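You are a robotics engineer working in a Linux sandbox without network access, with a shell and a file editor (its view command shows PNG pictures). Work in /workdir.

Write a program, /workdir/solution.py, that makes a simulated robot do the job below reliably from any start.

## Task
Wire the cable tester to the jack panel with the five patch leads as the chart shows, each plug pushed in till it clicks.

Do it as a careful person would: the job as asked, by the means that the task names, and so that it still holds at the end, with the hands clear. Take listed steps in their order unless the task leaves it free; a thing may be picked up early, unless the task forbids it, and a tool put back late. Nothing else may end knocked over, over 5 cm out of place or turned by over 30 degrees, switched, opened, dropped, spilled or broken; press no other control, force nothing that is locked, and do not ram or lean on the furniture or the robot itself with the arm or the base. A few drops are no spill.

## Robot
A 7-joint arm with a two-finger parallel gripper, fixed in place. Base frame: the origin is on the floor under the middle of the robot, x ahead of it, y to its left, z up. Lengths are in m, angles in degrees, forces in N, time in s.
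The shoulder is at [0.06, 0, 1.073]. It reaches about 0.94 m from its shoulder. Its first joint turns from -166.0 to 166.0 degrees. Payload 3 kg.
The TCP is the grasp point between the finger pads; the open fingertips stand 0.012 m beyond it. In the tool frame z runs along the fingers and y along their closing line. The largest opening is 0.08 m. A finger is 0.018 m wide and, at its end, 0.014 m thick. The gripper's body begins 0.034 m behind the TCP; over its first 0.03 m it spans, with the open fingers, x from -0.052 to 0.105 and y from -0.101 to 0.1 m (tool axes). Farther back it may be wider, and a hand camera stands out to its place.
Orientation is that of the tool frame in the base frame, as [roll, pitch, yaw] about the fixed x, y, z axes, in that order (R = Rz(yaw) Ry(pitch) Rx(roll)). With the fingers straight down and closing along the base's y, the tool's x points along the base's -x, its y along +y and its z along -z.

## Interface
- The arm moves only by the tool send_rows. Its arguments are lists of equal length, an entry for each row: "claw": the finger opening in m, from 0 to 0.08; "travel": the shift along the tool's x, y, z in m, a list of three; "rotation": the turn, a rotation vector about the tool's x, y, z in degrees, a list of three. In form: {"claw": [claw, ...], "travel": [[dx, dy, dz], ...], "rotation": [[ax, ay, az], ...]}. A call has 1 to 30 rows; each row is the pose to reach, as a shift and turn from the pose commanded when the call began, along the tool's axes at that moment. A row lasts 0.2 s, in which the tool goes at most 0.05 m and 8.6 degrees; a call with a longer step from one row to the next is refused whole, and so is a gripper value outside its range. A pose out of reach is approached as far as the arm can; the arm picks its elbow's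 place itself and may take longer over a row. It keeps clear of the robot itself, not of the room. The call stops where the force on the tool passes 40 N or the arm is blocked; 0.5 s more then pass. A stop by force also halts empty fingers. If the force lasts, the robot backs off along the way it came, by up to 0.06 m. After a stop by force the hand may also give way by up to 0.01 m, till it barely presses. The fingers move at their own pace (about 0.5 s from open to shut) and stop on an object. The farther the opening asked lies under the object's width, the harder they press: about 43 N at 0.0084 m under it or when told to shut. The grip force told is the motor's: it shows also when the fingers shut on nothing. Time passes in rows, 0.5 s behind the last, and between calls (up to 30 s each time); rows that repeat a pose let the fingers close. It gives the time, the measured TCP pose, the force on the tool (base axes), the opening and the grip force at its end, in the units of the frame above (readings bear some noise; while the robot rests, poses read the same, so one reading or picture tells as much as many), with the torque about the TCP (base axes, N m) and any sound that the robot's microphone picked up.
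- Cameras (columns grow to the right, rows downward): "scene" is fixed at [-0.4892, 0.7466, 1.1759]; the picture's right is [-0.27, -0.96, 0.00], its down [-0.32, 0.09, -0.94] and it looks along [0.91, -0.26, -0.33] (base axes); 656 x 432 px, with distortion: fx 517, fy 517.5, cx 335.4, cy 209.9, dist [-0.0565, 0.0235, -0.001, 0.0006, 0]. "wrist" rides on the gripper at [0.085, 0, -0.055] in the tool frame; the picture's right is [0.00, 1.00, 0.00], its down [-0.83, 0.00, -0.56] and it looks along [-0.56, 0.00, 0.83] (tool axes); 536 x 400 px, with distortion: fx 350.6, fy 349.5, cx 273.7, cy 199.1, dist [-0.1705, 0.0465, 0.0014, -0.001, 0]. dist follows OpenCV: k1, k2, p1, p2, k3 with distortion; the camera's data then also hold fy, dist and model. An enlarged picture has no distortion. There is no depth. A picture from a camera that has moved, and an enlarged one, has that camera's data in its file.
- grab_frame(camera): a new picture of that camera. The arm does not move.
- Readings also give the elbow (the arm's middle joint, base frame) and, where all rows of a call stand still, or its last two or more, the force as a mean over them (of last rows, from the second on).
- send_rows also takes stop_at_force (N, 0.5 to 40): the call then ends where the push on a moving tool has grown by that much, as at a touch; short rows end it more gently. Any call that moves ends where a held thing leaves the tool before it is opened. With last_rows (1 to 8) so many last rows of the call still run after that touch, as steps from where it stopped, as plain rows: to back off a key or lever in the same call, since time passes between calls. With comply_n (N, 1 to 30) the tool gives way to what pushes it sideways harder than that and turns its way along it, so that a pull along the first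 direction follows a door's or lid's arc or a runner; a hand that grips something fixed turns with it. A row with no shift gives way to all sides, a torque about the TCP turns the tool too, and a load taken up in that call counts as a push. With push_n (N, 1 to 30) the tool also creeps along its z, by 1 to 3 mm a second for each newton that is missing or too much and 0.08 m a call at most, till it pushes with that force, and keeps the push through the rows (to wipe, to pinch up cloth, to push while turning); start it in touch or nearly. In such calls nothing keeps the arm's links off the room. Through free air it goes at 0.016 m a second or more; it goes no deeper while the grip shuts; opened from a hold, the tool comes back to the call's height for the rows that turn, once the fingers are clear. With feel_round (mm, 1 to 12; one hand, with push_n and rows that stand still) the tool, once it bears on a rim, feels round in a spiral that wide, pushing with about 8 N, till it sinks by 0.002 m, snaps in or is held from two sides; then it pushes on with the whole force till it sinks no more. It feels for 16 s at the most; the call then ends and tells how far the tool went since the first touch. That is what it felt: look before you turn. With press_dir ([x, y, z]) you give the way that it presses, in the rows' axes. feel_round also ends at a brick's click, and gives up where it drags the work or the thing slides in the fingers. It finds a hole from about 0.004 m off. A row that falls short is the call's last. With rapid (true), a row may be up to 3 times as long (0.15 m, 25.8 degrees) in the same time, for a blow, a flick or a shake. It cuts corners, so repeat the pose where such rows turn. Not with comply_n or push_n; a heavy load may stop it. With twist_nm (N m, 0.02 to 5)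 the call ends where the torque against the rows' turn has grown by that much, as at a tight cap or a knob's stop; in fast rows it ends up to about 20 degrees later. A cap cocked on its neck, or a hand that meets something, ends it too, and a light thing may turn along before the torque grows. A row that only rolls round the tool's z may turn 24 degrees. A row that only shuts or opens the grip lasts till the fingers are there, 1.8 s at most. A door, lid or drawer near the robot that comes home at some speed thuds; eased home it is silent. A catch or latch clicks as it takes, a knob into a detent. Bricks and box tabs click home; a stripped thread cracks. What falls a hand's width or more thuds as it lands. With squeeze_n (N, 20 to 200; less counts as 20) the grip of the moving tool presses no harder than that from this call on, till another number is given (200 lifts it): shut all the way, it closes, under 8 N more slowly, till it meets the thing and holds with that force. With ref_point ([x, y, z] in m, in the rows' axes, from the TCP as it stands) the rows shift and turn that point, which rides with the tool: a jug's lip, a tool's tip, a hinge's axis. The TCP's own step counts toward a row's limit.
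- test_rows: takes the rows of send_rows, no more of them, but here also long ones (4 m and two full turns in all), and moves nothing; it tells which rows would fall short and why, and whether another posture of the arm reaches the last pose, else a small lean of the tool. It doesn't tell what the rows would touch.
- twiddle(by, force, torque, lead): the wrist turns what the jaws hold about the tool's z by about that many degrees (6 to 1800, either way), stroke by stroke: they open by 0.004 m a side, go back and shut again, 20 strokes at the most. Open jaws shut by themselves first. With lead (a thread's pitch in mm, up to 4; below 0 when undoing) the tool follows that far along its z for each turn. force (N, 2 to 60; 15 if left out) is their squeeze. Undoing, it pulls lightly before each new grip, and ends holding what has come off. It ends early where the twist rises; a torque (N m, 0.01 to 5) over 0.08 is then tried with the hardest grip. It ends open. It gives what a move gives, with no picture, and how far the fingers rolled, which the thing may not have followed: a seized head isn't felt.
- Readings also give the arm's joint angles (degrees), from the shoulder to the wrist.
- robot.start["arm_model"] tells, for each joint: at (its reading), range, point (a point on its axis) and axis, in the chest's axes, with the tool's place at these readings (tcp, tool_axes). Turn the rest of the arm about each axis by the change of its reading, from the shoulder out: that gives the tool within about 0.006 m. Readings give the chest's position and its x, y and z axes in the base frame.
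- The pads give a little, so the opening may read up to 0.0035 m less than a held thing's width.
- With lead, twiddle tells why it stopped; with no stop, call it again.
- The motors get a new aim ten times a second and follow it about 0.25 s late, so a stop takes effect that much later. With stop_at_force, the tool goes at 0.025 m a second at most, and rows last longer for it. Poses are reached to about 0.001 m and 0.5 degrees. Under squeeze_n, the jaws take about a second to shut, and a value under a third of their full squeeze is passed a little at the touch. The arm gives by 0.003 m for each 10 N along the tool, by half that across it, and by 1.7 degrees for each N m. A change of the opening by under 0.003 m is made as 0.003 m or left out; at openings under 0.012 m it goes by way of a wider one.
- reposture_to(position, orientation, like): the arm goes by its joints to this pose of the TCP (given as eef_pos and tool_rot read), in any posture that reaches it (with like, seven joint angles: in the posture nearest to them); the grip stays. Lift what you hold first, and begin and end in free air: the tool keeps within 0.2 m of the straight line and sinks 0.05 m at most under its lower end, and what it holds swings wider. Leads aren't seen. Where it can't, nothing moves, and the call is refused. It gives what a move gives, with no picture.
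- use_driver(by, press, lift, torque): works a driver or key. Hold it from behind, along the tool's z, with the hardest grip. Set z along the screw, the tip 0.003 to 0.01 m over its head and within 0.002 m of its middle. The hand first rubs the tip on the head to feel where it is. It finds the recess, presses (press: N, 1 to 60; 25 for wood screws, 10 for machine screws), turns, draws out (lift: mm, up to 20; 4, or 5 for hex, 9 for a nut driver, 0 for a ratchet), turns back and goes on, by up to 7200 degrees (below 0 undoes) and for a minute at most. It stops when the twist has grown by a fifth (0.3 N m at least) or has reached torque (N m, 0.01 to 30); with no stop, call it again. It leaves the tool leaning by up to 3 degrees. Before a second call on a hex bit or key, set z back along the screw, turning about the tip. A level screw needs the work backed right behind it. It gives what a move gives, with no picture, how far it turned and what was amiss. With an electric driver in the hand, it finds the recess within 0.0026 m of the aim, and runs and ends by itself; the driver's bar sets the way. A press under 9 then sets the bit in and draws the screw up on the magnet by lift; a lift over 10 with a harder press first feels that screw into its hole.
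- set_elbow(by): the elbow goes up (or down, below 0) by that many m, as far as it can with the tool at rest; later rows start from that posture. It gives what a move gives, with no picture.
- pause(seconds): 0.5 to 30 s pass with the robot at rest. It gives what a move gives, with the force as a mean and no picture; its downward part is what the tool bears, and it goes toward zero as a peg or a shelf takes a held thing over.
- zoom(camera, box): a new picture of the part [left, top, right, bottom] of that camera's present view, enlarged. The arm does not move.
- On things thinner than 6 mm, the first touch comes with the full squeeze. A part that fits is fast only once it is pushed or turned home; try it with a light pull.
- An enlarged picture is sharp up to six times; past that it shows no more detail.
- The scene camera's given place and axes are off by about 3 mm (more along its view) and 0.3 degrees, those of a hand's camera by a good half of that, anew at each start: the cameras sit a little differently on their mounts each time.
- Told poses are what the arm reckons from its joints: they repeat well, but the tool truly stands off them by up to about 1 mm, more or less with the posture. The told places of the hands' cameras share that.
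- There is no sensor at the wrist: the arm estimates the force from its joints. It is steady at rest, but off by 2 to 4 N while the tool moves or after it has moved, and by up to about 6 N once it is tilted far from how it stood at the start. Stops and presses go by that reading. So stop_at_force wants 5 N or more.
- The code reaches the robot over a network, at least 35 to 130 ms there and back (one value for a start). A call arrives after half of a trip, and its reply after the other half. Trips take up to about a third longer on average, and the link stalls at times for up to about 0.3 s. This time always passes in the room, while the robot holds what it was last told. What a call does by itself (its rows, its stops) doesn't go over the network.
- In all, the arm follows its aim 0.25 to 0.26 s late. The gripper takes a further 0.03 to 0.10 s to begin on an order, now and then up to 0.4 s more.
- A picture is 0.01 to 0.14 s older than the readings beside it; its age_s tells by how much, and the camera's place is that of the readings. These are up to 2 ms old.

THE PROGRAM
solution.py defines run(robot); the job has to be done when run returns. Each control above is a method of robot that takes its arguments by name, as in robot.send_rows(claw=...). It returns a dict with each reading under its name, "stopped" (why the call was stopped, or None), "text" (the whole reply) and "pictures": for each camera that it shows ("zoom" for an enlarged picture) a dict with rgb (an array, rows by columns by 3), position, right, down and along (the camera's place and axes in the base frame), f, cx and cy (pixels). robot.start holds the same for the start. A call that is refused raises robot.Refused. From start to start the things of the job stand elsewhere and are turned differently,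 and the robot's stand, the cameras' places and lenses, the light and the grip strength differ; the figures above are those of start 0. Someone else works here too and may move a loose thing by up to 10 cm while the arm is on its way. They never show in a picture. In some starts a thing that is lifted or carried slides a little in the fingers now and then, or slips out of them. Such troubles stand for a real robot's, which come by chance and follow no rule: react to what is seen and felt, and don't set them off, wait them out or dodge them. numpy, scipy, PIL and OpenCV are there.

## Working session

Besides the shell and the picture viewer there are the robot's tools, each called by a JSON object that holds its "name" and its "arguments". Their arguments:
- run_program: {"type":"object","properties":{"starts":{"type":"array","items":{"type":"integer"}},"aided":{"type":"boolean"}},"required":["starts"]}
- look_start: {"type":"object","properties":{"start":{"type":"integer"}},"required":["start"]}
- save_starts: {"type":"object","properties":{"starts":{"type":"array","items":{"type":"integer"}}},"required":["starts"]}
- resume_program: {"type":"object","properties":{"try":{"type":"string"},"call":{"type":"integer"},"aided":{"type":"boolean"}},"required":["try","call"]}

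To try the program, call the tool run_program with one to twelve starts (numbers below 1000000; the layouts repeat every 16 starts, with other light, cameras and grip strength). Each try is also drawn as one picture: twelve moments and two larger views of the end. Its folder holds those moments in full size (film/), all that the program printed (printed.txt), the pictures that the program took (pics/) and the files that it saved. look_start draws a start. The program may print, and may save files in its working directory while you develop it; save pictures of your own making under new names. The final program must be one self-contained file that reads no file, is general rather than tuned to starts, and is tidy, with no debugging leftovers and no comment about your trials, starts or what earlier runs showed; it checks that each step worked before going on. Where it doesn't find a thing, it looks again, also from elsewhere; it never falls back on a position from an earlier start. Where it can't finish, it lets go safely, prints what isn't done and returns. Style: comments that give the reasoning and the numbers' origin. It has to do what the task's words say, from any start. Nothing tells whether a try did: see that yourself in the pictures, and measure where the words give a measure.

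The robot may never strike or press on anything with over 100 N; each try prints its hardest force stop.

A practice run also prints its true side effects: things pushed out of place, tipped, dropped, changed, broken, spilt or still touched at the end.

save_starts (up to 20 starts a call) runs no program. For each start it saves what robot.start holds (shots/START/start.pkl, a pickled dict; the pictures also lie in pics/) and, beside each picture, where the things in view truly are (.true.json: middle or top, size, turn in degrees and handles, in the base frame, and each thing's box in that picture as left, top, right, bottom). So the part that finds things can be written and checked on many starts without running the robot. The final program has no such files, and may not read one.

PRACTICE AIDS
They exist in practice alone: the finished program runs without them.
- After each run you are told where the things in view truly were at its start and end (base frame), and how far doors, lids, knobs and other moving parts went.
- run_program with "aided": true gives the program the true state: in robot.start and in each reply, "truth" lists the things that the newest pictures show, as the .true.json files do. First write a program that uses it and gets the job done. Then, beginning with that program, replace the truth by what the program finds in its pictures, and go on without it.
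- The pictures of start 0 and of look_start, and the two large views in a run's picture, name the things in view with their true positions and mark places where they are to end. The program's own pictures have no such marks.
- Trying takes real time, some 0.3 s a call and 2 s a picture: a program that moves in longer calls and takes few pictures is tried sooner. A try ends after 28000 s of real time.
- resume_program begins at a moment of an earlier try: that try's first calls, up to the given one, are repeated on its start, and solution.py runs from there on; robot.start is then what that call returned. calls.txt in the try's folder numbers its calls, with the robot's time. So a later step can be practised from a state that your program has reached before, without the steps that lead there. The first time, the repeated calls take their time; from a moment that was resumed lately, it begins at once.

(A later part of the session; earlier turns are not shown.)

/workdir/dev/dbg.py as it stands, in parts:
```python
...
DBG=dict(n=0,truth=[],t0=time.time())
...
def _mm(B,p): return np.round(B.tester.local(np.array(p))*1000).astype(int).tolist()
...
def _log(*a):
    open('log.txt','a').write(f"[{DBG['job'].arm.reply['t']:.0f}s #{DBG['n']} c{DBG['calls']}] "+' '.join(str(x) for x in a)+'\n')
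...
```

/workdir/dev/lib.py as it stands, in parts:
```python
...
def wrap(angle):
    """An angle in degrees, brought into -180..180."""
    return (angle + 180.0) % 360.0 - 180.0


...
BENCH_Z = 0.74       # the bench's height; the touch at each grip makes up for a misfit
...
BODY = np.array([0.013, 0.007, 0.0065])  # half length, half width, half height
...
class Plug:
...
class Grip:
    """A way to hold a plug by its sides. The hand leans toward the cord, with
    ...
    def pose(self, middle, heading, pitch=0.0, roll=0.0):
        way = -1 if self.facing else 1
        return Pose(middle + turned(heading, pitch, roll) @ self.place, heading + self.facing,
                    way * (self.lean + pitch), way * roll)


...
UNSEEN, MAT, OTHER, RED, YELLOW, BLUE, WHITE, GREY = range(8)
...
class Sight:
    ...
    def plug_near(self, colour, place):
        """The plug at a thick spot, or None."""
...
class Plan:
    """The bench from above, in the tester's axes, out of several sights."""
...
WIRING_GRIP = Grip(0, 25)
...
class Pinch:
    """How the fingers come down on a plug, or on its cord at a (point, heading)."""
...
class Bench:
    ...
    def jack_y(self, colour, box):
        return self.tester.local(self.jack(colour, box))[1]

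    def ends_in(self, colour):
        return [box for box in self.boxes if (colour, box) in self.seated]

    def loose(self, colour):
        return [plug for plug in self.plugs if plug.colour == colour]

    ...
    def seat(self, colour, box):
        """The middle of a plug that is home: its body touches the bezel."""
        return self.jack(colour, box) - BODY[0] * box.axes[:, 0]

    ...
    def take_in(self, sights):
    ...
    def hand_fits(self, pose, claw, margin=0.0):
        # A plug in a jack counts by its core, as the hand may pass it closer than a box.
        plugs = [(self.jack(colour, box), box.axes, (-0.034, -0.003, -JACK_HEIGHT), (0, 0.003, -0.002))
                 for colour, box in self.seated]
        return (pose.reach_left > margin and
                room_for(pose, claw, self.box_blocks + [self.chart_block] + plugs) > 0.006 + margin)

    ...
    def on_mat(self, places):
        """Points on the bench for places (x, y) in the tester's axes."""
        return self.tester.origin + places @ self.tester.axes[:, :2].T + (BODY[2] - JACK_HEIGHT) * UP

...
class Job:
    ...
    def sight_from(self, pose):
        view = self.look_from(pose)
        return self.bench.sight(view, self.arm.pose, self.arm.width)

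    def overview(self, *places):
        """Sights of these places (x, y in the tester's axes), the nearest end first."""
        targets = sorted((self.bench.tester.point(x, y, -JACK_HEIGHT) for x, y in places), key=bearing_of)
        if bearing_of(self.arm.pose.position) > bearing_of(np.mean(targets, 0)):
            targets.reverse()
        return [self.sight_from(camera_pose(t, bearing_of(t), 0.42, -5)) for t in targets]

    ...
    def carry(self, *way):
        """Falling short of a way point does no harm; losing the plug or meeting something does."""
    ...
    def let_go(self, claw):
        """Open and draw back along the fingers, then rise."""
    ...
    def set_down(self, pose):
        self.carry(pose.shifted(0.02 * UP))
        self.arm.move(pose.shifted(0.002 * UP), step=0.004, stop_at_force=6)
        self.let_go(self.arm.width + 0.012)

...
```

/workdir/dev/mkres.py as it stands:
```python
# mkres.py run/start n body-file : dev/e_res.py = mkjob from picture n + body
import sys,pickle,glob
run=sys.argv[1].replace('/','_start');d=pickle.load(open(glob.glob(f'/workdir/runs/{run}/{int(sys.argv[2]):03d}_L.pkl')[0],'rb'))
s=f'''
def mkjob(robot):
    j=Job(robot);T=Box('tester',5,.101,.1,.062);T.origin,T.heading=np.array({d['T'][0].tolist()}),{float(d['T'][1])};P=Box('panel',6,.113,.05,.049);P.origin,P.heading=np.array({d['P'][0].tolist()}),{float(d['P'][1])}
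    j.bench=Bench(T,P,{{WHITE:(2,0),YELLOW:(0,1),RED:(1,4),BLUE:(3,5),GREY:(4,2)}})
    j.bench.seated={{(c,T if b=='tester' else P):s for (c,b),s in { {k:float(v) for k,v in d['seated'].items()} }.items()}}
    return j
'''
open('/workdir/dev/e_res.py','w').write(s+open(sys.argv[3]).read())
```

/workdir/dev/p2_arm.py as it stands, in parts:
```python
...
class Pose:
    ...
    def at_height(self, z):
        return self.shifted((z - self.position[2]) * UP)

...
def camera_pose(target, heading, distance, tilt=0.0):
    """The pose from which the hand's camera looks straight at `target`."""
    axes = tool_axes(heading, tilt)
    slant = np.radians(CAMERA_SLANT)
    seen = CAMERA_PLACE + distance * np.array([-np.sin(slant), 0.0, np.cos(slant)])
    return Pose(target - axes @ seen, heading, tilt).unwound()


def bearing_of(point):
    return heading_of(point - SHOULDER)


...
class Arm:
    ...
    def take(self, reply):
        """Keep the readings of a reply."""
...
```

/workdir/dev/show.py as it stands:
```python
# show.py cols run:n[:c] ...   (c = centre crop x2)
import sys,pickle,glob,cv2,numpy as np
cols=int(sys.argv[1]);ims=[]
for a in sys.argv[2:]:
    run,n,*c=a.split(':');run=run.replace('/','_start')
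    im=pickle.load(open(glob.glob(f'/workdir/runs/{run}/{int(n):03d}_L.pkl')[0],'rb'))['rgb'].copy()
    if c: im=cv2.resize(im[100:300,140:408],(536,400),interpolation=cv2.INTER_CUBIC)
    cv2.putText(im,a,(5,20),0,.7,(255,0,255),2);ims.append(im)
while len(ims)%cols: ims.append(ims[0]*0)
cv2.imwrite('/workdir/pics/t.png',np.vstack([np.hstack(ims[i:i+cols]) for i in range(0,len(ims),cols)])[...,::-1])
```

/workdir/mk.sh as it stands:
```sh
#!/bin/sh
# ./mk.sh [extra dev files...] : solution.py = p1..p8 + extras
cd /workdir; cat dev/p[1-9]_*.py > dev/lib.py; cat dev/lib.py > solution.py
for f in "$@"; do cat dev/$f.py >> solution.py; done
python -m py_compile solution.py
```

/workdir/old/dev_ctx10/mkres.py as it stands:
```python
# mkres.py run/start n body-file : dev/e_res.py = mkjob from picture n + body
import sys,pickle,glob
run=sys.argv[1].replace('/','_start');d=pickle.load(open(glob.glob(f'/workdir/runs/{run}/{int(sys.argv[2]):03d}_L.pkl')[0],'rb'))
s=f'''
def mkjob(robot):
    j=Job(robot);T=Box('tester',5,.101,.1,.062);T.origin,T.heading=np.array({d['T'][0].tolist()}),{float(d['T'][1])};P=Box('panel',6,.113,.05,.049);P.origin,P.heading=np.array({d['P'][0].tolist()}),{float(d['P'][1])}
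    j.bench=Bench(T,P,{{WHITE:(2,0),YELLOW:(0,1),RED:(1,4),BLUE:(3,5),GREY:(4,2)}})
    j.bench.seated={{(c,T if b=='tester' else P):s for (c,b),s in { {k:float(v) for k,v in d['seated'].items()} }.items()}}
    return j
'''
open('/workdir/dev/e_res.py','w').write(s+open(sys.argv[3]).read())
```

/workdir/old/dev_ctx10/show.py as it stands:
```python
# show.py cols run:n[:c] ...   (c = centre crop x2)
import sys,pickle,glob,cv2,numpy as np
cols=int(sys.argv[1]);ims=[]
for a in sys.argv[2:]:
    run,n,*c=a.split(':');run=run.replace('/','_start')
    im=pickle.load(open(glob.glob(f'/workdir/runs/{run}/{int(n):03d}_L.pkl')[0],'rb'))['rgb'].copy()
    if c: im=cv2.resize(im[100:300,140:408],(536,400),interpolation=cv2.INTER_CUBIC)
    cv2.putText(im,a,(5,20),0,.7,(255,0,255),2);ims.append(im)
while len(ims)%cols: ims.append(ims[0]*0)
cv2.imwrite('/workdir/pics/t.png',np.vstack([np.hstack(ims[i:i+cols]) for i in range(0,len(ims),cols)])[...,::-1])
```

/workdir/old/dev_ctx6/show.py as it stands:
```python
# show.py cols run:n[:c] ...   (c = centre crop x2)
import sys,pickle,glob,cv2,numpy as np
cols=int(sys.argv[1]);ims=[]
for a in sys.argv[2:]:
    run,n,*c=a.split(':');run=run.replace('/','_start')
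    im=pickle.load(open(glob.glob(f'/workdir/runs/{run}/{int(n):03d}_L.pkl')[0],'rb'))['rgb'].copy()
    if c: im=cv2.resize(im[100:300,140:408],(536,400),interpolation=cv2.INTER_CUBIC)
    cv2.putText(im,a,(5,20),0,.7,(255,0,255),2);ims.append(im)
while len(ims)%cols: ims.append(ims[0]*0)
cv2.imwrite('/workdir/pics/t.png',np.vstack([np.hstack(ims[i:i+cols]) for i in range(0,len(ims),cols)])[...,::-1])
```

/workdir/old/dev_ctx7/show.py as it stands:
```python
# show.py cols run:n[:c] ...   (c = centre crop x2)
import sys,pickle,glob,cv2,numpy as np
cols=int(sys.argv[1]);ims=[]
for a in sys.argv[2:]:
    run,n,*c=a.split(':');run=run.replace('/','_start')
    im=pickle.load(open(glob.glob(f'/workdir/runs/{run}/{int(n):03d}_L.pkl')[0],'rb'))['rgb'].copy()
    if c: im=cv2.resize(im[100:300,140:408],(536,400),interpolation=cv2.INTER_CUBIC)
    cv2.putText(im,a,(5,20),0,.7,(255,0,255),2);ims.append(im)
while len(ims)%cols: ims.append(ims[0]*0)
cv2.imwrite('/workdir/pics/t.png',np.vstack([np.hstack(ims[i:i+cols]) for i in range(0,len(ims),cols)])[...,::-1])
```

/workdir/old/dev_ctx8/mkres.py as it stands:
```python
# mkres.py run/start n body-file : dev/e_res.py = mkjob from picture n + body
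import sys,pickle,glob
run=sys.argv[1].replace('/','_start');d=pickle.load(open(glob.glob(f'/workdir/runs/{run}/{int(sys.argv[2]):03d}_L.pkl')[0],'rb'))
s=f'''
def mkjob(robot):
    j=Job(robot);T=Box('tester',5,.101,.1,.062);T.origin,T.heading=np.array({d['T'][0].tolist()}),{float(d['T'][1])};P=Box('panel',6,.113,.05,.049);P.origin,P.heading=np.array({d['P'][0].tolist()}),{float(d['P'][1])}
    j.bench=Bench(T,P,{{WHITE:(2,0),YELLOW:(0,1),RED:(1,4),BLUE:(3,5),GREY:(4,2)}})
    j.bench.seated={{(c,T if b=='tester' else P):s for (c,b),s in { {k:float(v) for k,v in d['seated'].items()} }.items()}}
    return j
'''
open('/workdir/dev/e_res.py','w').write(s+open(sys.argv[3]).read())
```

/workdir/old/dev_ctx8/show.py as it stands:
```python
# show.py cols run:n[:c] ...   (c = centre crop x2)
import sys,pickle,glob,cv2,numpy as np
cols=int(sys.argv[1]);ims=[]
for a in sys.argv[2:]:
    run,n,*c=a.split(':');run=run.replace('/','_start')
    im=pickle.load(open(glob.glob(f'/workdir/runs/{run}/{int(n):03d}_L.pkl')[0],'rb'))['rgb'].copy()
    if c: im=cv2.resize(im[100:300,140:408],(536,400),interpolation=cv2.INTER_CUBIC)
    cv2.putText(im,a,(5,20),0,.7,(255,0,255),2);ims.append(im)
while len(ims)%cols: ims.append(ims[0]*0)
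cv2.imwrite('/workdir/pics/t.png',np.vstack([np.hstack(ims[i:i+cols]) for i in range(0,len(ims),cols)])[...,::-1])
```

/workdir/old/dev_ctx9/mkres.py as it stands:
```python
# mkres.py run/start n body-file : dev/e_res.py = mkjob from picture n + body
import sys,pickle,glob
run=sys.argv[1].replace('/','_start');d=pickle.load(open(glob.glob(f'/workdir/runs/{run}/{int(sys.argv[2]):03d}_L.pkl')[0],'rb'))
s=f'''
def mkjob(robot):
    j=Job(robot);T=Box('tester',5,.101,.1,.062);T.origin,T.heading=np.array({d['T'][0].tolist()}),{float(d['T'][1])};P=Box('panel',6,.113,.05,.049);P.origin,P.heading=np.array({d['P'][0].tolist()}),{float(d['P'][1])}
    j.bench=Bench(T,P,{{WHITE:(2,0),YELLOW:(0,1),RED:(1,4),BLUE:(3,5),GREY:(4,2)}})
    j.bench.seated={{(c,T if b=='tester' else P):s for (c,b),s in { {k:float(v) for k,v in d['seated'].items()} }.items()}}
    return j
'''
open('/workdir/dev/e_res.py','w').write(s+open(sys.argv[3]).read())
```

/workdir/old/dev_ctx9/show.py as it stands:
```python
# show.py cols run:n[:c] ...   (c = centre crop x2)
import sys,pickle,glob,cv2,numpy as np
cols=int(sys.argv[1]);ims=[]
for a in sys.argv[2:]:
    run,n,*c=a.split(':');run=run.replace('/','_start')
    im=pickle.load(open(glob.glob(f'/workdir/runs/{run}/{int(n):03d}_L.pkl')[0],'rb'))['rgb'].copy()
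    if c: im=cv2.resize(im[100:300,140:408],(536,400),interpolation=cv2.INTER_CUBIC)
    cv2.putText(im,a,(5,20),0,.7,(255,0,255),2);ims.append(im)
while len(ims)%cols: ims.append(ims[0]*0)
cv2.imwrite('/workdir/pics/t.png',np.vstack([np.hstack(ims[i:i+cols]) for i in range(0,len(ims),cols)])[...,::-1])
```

```bash
cd /workdir && grep -n "" runs/059_start124/log.txt | sed -n 91,150p | sed -E 's/wP wT rT rP gP gT bT bP//' | cut -c1-150; grep -n HEARD runs/059_start124/log.txt
```

```text
91:[862s #54 c398]  lay K 1 0.14 [-120.  330.] 180
92:[881s #54 c403]  set down [-113, 330, -27]
93:[882s #54 c405] STOPPED send_rows ['stop_at_force'] stopped in row 5: the force on the tool changed by as much as was asked; the commanded pose now
94:[887s #54 c407] PRINT Trying again, as the yellow plug lay on its side.
95:[900s #57 c415] survey 3 seated   | y[-99,204]h126 y[-117,323]h-169
96:[917s #58 c420]  close yellow sc 0.85 moved [6.4 2.5]
97:[917s #58 c420]  take yellow 0 25 skew 0  twist 157
98:[926s #58 c426]   w 0.0122 F 43.0 dz -0.2 [68,34,13,122,1,49,-162]
99:[928s #58 c428]  take yellow 0 25 skew 0  twist 157 roll 20.0
100:[938s #58 c436]   w 0.0122 F 42.7 dz 0.5 [76,37,12,114,-15,62,-139]
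101:[940s #58 c438]  take yellow 0 25 skew 0  twist 158 roll -20.0
102:[950s #58 c445]   w 0.0122 F 41.3 dz -0.0 [59,34,17,124,20,46,-188]
103:[950s #58 c445]  lay K 1 0.18 [-120.  390.] 180
104:[967s #58 c449]  set down [-113, 390, -27]
105:[973s #58 c453] PRINT Trying again, as the yellow plug lay on its side.
106:[975s #58 c456] HEARD ['heard: thud, thud']
107:[1022s #65 c472] survey 7 seated   | 
108:[1022s #65 c472]  HAUL yellow
109:[1044s #66 c476] PRINT Trying again, as the yellow cord cannot be gripped where it lies.
110:[1083s #73 c492] survey 7 seated   | 
111:[1083s #73 c492]  HAUL yellow
112:[1111s #74 c496] PRINT Trying again, as the yellow cord cannot be gripped where it lies.
113:[1167s #81 c516] survey 7 seated   | 
114:[1167s #81 c516]  HAUL yellow
115:[1194s #82 c521] PRINT Trying again, as the yellow cord cannot be gripped where it lies.
116:[1244s #89 c541] survey 7 seated   | 
117:[1244s #89 c541]  HAUL yellow
118:[1267s #90 c545] PRINT Trying again, as the yellow cord cannot be gripped where it lies.
119:[1306s #97 c561] survey 7 seated   | 
120:[1306s #97 c561]  HAUL yellow
121:[1332s #98 c566] PRINT Trying again, as the yellow cord cannot be gripped where it lies.
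122:[1380s #105 c585] survey 7 seated   | 
123:[1380s #105 c585]  HAUL yellow
124:[1404s #106 c589] PRINT Trying again, as the yellow cord cannot be gripped where it lies.
125:[1447s #113 c605] survey 7 seated   | 
126:[1447s #113 c605]  HAUL yellow
127:[1474s #114 c610] PRINT Trying again, as the yellow cord cannot be gripped where it lies.
128:[1519s #121 c629] survey 7 seated   | 
129:[1519s #121 c629]  HAUL yellow
130:[1541s #122 c633]  take yellow 0 0 skew 0 cord twist 94
131:[1546s #122 c637] PRINT Trying again, as the yellow plug is out of reach.
132:[1593s #129 c656] survey 7 seated   | 
133:[1593s #129 c656]  HAUL yellow
134:[1616s #130 c660] PRINT Trying again, as the yellow cord cannot be gripped where it lies.
135:[1657s #137 c678] survey 7 seated   | 
136:[1657s #137 c678]  HAUL yellow
137:[1681s #138 c682] PRINT Trying again, as the yellow cord cannot be gripped where it lies.
138:[1731s #145 c702] survey 7 seated   | 
139:[1731s #145 c702]  HAUL yellow
140:[1756s #146 c706] PRINT Trying again, as the yellow cord cannot be gripped where it lies.
141:[1799s #153 c723] survey 7 seated   | 
142:[1799s #153 c723]  HAUL yellow
143:[1824s #154 c727] PRINT Trying again, as the yellow cord cannot be gripped where it lies.
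144:[1872s #161 c747] survey 7 seated   | 
145:[1872s #161 c747]  HAUL yellow
146:[1898s #162 c752] PRINT Trying again, as the yellow cord cannot be gripped where it lies.
147:[1945s #169 c771] survey 7 seated   | 
148:[1945s #169 c771]  HAUL yellow
149:[1968s #170 c775] PRINT Trying again, as the yellow cord cannot be gripped where it lies.
150:[2013s #177 c793] survey 7 seated   | 
106:[975s #58 c456] HEARD ['heard: thud, thud']
```

```bash
cd /workdir && python dev/show.py 3 059/124:7 059/124:9 059/124:17 059/124:54 059/124:55 059/124:58
```

```text
(no output)
```

View /workdir/pics/t.png

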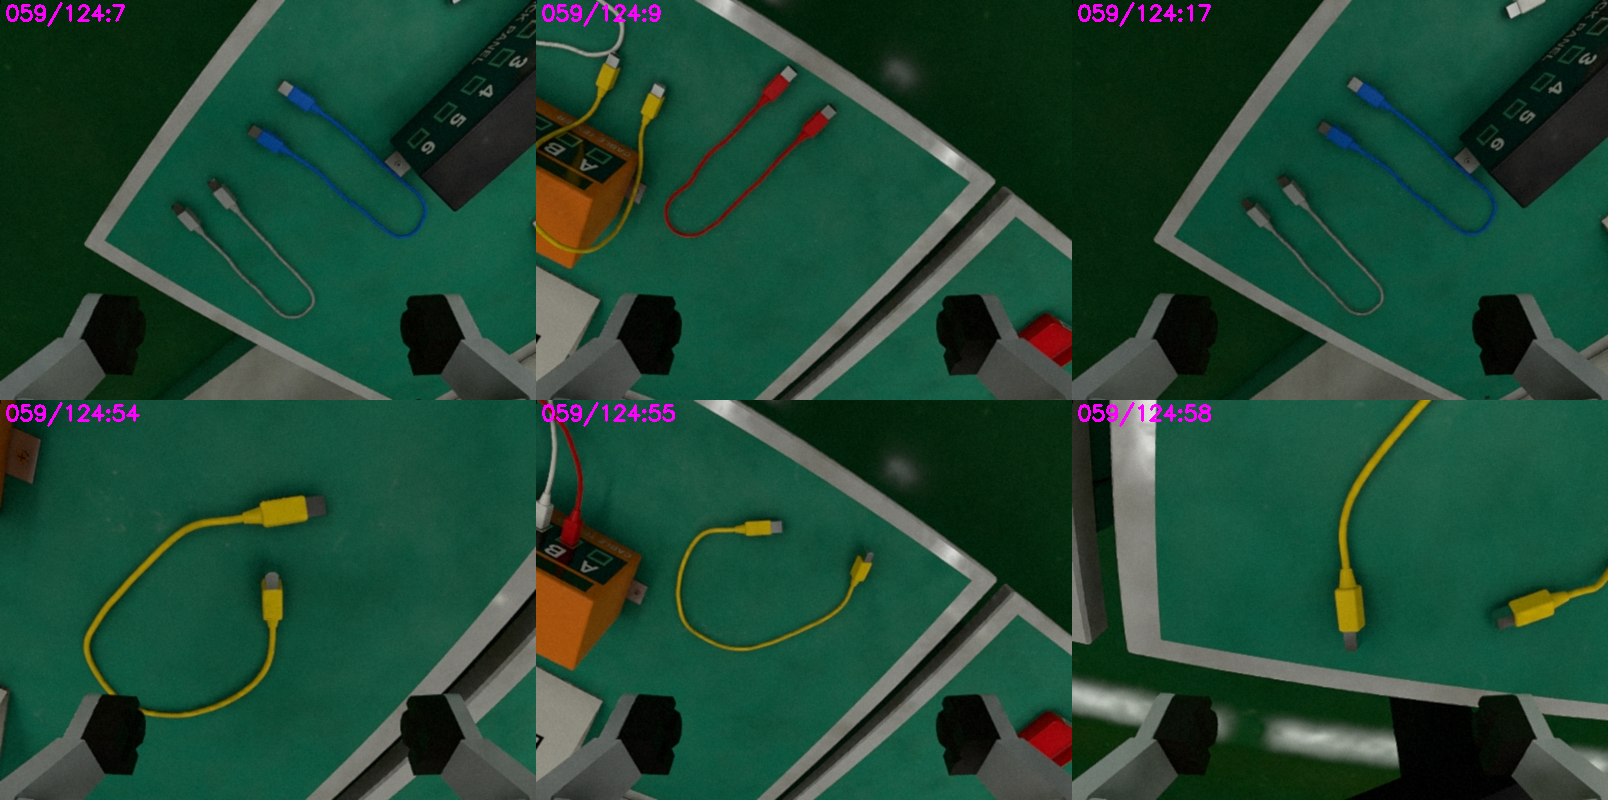

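```bash
cd /workdir
cat dev/b_s.py; cat runs/044*/printed.txt | cut -c1-200 | head -30; python dev/brief.py 056/108 yellow | cut -c1-200; ls runs | sed -n '/04[0-9]/p' | tr '\n' ' '
```

```text
def run(robot):
    j=mkjob(robot);arm,B=j.arm,j.bench;T=B.tester
    j.survey()
    if PARK:
        for k in range(3):
            w=min(B.loose(WHITE),key=lambda p:B.wiring_pinch(p) is None)
            if j.take_for_wiring(w): j.park((-1,1));break
            j.survey()
        j.survey()
    box,=B.ends_in(YELLOW);y0=B.jack_y(YELLOW,box);p,=B.loose(YELLOW)
    for x,dy,h in PLACES:
        pin=next((q for q in (Pinch(p,g,s) for s in (0,20,-20) for g in (WIRING_GRIP,Grip(0,0),Grip(180,0))) if B.hand_fits(q.pose,q.claw)),None)
        arm.rise(TRAVEL_Z)
        try: j.take(pin)
        except Trouble as e: _log('TR',e);j.let_go(.03);j.take(Pinch(p,Grip(0,0),0));pin=j.held
        _log('=> w',arm.width)
        end=pin.grip.pose(B.on_mat(np.array([x,y0+dy])),T.heading+h).unwound()
        j.carry(arm.pose.at_height(BENCH_Z+0.12),end.at_height(BENCH_Z+0.12));j.set_down(end)
        s=j.sight_from(camera_pose(end.position,bearing_of(end.position),0.33,-5))
        c=[q for q in s.plugs(B.may_hold_plug) if q.colour==YELLOW and not B.in_jack(q,s)]
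        t=_true(YELLOW,end.position-0.03*UP)
        if c: p=min(c,key=lambda q:np.linalg.norm(q.middle-t['centre']))
        else: cc=np.array(t['centre']);cc[2]=BENCH_Z+BODY[2];p=Plug(YELLOW,cc,T.heading+h)
        _log('=> put',x,dy,h,'lies',_mm(B,t['centre']),'seen',len(c),round(wrap(p.heading-T.heading)),'yaw',round(wrap(t['yaw']+90-T.heading)),'t',t['tilt'],t['foot_top_z'])
    j.take(Pinch(p,WIRING_GRIP,0));_log('=> w',arm.width)
PARK=True
PLACES=[(-.08,.2,0),(-.08,.12,0),(-.08,.06,0),(-.08,.12,-35),(-.08,.12,35),(-.08,.2,-35),(-.08,.27,38),(-.08,.3,70),(-.08,-.06,0),(-.08,-.12,0),(-.08,-.2,-20),(-.08,-.27,-40)]
Traceback (most recent call last):
  File "solution.py", line 1877, in run
    try: j.take(pin)
         ~~~~~~^^^^^
  File "solution.py", line 1796, in g
    r=f(self,*a,**k)
  File "solution.py", line 1471, in take
    raise Trouble(f"the fingers missed the {name} plug")
<run_path>.Trouble: the fingers missed the yellow plug

During handling of the above exception, another exception occurred:

Traceback (most recent call last):
  File "solution.py", line 1878, in run
    except Trouble as e: _log('TR',e);j.let_go(.03);j.take(Pinch(p,Grip(0,0),0));pin=j.held
                                                    ~~~~~~^^^^^^^^^^^^^^^^^^^^^^
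  File "solution.py", line 1796, in g
    r=f(self,*a,**k)
  File "solution.py", line 1471, in take
    raise Trouble(f"the fingers missed the {name} plug")
<run_path>.Trouble: the fingers missed the yellow plug
c23  y[-68,37]h178 y[-63,92]h-178 > 180,-25,0,tw-7 w13.7 sd short  short  short 
c47  y[-64,91]h-176 y[-134,41]h173 > 0,25,-30,tw137 w13.7 LT-1/0.34 pF21.1 pF23.1 pT27.9 short 
c83  yT y[-87,-239]h-77 > 0,0,45,tw6 !fingers missed .
c101  yT y[-90,-237]h-77 > 0,25,60,tw19 !fingers missed .
c128  yT y[-98,-239]h-90 > 0,25,30,tw-36 !fingers missed .
c148  yT y[-87,-234]h-86 > 0,0,0,cord,tw-22 w3.1 sd
c172  yT y[-155,-170]h-92 > UNPLUG HEARD  LP1 0.28 pT24.9
c194  yP y[-142,-3]h58 > 0,25,0,tw60 w13.3 ! has turned in fingers. sd short 
c220  yP y[-70,31]h75 > 0,25,-45,tw28 w14.0 sd
c243  yP y[-110,17]h38 > 0,0,0,cord,tw58 w3.5 sd
c265  yP y[-150,17]h38 > 0,0,0,cord,tw41 w2.7 sd
c289  yP y[-158,29]h41 > UNPLUG HEARD  LT1 0.28 pT22.9
c313  yT y[-130,274]h39 > 0,0,45,tw43 w17.5 sd
c336  yT y[-147,275]h36 > 0,25,45,tw44 w12.1 sd
c359  yT y[-160,286]h43 > 0,25,0,tw3 short  !fingers did not get down be
c378  yT y[-160,286]h43 > 0,25,30,tw34 w12.1 0,25,30,tw34,roll,20.0 0,25,30,tw33,roll,-20.0 short  short  short  0,25,30,tw34 short  !fingers missed .
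c432  yT y[-164,245]h43 > UNPLUG HEARD  LP1 0.31 pT24.2
c455  yP y[-168,-20]h41 > 0,25,-30,tw17 short  w12.1 0,25,-30,tw18,roll,20.0 0,25,-30,tw16,roll,-20.0 short  0,25,-30,tw17 w12.1 ! lies on its side. short 
c511  yP y[-164,-18]h41 > UNPLUG HEARD  LT1 0.31 pT22.8
c535  yT y[-166,236]h41 > 180,-25,0,cord,tw190 w3.1 sd
c560  yT y[-152,290]h41 > 0,25,-30,tw-27 w12.1 0,25,-30,tw-26,roll,20.0 w12.1 short  0,25,-30,tw-27,roll,-20.0 0,25,-30,tw-27 w12.1 ! lies on its side.
c613  yT y[-166,283]h49 > UNPLUG HEARD  LP1 0.25 pT22.6
c638  yP y[-147,-27]h47 > 0,0,0,cord,tw58 w2.7 sd
c666  yP y[-149,8]h41 > 0,25,0,tw41 w12.5 ! lies on its side.
c693  yP y[-149,6]h39 > UNPLUG HEARD  LP-1 0.28 pT23.8
c722  yP y[-118,-477]h-71 > 0,25,0,tw-14 w13.7 pT28.1 short 
040_start28 041_start28 042_start28 043_start16 043_start17 043_start28 043_start44 044_start44 045_start44 046_start44 047_start44 048_start44 049_start28 
```

```bash
cd /workdir && sed -n 250,262p runs/056_start92/calls.txt && cat > dev/b_e.py <<'E'
def run(robot):
    j=mkjob(robot);arm,B=j.arm,j.bench;T=B.tester
    B.take_in(j.overview((-0.05, 0.3), (-0.05, -0.11)))
    box,=B.ends_in(YELLOW);y0=B.jack_y(YELLOW,box);p=B.loose(YELLOW)[0]
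    def see(near,h):
        s=j.sight_from(camera_pose(near,bearing_of(near),0.3,-5));B.plan=Plan(T,B.sights+[s])
        ts=[t for t in DBG['truth'] if t['name']=='yellow patch plug' and np.linalg.norm(t['centre']-B.seat(YELLOW,box))>0.01]
        t=ts[0];cc=np.array(t['centre']);cc[2]=BENCH_Z+BODY[2]
        q=s.plug_near(YELLOW,cc)
        if q is None or np.linalg.norm(q.middle-cc)>0.01: q=Plug(YELLOW,cc,T.heading+h)
        return q,t
    for x,dy,h in PLACES:
      try:
        pins=[q for q in (Pinch(p,g,s) for s in (0,20,-20) for g in (Grip(0,0),Grip(180,0),WIRING_GRIP,Grip(180,-25))) if B.hand_fits(q.pose,q.claw)]
        def endof(pin):
            e=pin.grip.pose(B.on_mat(np.array([x,y0+dy])),T.heading+h);e.heading=pin.pose.heading+(T.heading+h-(T.heading+wrap(p.heading+pin.skew-T.heading-40)+40));return e
        pin=next((q for q in pins if B.hand_fits(endof(q),q.claw)),None)
        if pin is None: _log('=> no pinch for',x,dy,h);continue
        j.take(pin);end=endof(pin)
        j.carry(arm.pose.at_height(BENCH_Z+HIGH),end.at_height(BENCH_Z+HIGH));j.set_down(end)
      except Trouble as e: _log('TR',e);j.let_go(.03)
      p,t=see(B.on_mat(np.array([x,y0+dy])),h)
      _log('=> put',x,dy,h,'lies',_mm(B,t['centre']),round(wrap(p.heading-T.heading)),'tilt',t['tilt'],t['foot_top_z'])
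HIGH=0.15
PLACES=[(-.175,.24,90),(-.19,.24,90),(-.175,.24,60),(-.175,.17,90),(-.175,.17,45),(-.175,.22,15),(-.175,.28,110),(-.14,.26,140),(-.1,.26,140),(-.07,.27,140),(-.07,.27,180),(-.11,.27,180),(-.07,.2,170),(-.05,.3,110)]
E
python dev/mkres.py 056/92 60 dev/b_e.py && ./mk.sh dbg e_res
```

```text
250 702.6 s send_rows
251 705.4 s pause
252 711.5 s send_rows
253 712.7 s send_rows
254 717.7 s send_rows
255 719.1 s send_rows
256 720.5 s send_rows
257 723.2 s send_rows
258 726.5 s reposture_to
259 726.6 s grab_frame
260 729.4 s send_rows
261 729.5 s grab_frame
262 732.9 s send_rows
```

{"name": "resume_program", "arguments": {"try": "056_start92", "call": 259, "aided": true}}

```text
start 92: the program ran to its end; ended at 1047 s after 168 calls; force stops 1, the hardest at 41 N; side effects: none; picture: runs/060_start92/film.png
truly, at the start (base frame, m): red patch lead middle [0.264, 0.462, 0.743]; red patch plug middle [0.171, 0.367, 0.746], turned 124.0 degrees; red patch plug middle [0.14, 0.413, 0.746], turned 123.0 degrees; yellow patch lead middle [0.37, 0.394, 0.811]; yellow patch plug middle [0.341, 0.312, 0.747], turned 133.0 degrees; yellow patch plug middle [0.303, 0.353, 0.748], turned 133.0 degrees; white patch lead middle [0.396, 0.23, 0.743]; white patch plug middle [0.512, 0.156, 0.746], turned -154.0 degrees; white patch plug middle [0.462, 0.131, 0.746], turned -154.0 degrees; blue patch lead middle [0.724, 0.062, 0.743]; blue patch plug middle [0.657, -0.051, 0.746], turned 141.0 degrees; blue patch plug middle [0.614, -0.016, 0.746], turned 141.0 degrees; grey patch lead middle [0.848, -0.069, 0.743]; grey patch plug middle [0.748, -0.158, 0.746], turned 120.0 degrees; grey patch plug middle [0.721, -0.109, 0.746], turned 120.0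 degrees; wiring chart middle [0.729, 0.515, 0.873], turned -48.0 degrees
truly, at the end (base frame, m): red patch lead middle [0.264, 0.462, 0.743]; red patch plug middle [0.171, 0.367, 0.746], turned 124.0 degrees; red patch plug middle [0.14, 0.413, 0.746], turned 123.0 degrees; yellow patch lead middle [0.382, 0.163, 0.757]; yellow patch plug middle [0.541, 0.191, 0.785], turned -46.0 degrees; yellow patch plug middle [0.285, 0.111, 0.641], turned 11.0 degrees; white patch lead middle [0.399, 0.245, 0.743]; white patch plug middle [0.53, 0.206, 0.746], turned -144.0 degrees; white patch plug middle [0.463, 0.131, 0.746], turned -156.0 degrees; blue patch lead middle [0.724, 0.062, 0.743]; blue patch plug middle [0.657, -0.051, 0.746], turned 141.0 degrees; blue patch plug middle [0.614, -0.016, 0.746], turned 141.0 degrees; grey patch lead middle [0.848, -0.069, 0.743]; grey patch plug middle [0.748, -0.158, 0.746], turned 120.0 degrees; grey patch plug middle [0.721, -0.109, 0.746], turned 120.0 degrees
```

```bash
cd /workdir; grep -v short runs/060_start92/log.txt | cut -c1-150; python dev/show.py 3 060/92:3 060/92:4 060/92:5
```

```text
[735s #3 c6]  take yellow 0 0 skew 0  twist 79
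[749s #3 c11]   w 0.0122 F 43.4 dz 0.6 [63,18,-2,162,30,1,-102]
[751s #3 c12]  set down [-175, 46, -26]
[760s #4 c18] => put -0.175 0.24 90 lies [-181, 46, -33] 92 tilt 81 [0.738, 0.764]
[760s #4 c18]  take yellow 0 0 skew 0  twist 87
[771s #4 c24]   w 0.0122 F 42.7 dz 0.6 [70,18,-5,162,66,2,-137]
[774s #4 c25]  set down [-190, 46, -26]
[785s #5 c31] => put -0.19 0.24 90 lies [-193, 41, -34] 69 tilt 86 [0.739, 0.761]
[785s #5 c31]  take yellow 0 0 skew 0  twist 65
[797s #5 c37]   w 0.0119 F 42.9 dz -0.7 [-72,-24,142,160,90,15,-132]
[800s #5 c38]  set down [-177, 47, -26]
[812s #6 c45] => put -0.175 0.24 60 lies [-250, -63, -143] 60 tilt 22 [0.614, 0.668]
[812s #6 c45]  take yellow 0 0 skew 0  twist 80
[816s #6 c47] REFUSED reposture_to it found no way there; nothing moved
[816s #6 c48] REFUSED reposture_to it found no way there; nothing moved
[828s #6 c52] TR the yellow plug is out of reach
[836s #7 c57] => put -0.175 0.17 90 lies [-250, -63, -143] 90 tilt 22 [0.614, 0.668]
[836s #7 c57]  take yellow 0 0 skew 0  twist 110
[840s #7 c59] REFUSED reposture_to it found no way there; nothing moved
[840s #7 c60] REFUSED reposture_to it found no way there; nothing moved
[852s #7 c64] TR the yellow plug is out of reach
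[861s #8 c69] => put -0.175 0.17 45 lies [-250, -63, -143] 45 tilt 22 [0.614, 0.668]
[861s #8 c69]  take yellow 0 0 skew 0  twist 65
[865s #8 c71] REFUSED reposture_to it found no way there; nothing moved
[865s #8 c72] REFUSED reposture_to it found no way there; nothing moved
[877s #8 c76] TR the yellow plug is out of reach
[884s #9 c81] => put -0.175 0.22 15 lies [-250, -63, -143] 15 tilt 22 [0.614, 0.668]
[884s #9 c81]  take yellow 0 0 skew 0  twist 34
[888s #9 c83] REFUSED reposture_to it found no way there; nothing moved
[889s #9 c85] TR the yellow plug is out of reach
[897s #10 c90] => put -0.175 0.28 110 lies [-250, -63, -143] 110 tilt 22 [0.614, 0.668]
[897s #10 c90]  take yellow 0 0 skew 0  twist 130
[901s #10 c92] REFUSED reposture_to it found no way there; nothing moved
[901s #10 c93] REFUSED reposture_to it found no way there; nothing moved
[912s #10 c97] TR the yellow plug is out of reach
[920s #11 c102] => put -0.14 0.26 140 lies [-250, -63, -143] 140 tilt 22 [0.614, 0.668]
[920s #11 c102]  take yellow 180 0 skew 0  twist -21
[924s #11 c104] REFUSED reposture_to it found no way there; nothing moved
[924s #11 c105] REFUSED reposture_to it found no way there; nothing moved
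[936s #11 c109] TR the yellow plug is out of reach
[945s #12 c114] => put -0.1 0.26 140 lies [-250, -63, -143] 140 tilt 22 [0.614, 0.668]
[945s #12 c114]  take yellow 180 -25 skew 0  twist -21
[951s #12 c118] TR the yellow plug is out of reach
[960s #13 c123] => put -0.07 0.27 140 lies [-250, -63, -143] 140 tilt 22 [0.614, 0.668]
[960s #13 c123]  take yellow 180 0 skew 0  twist -21
[964s #13 c125] REFUSED reposture_to it found no way there; nothing moved
[964s #13 c126] REFUSED reposture_to it found no way there; nothing moved
[976s #13 c130] TR the yellow plug is out of reach
[984s #14 c135] => put -0.07 0.27 180 lies [-250, -63, -143] -180 tilt 22 [0.614, 0.668]
[984s #14 c135]  take yellow 180 0 skew 0  twist 19
[987s #14 c137] REFUSED reposture_to it found no way there; nothing moved
[987s #14 c138] REFUSED reposture_to it found no way there; nothing moved
[999s #14 c142] TR the yellow plug is out of reach
[1008s #15 c147] => put -0.11 0.27 180 lies [-250, -63, -143] -180 tilt 22 [0.614, 0.668]
[1008s #15 c147]  take yellow 180 0 skew 0  twist 19
[1012s #15 c149] REFUSED reposture_to it found no way there; nothing moved
[1012s #15 c150] REFUSED reposture_to it found no way there; nothing moved
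[1024s #15 c154] TR the yellow plug is out of reach
[1031s #16 c159] => put -0.07 0.2 170 lies [-250, -63, -143] 170 tilt 22 [0.614, 0.668]
[1031s #16 c159]  take yellow 180 -25 skew 0  twist 9
[1037s #16 c163] TR the yellow plug is out of reach
[1047s #17 c168] => put -0.05 0.3 110 lies [-250, -63, -143] 110 tilt 22 [0.614, 0.668]
```

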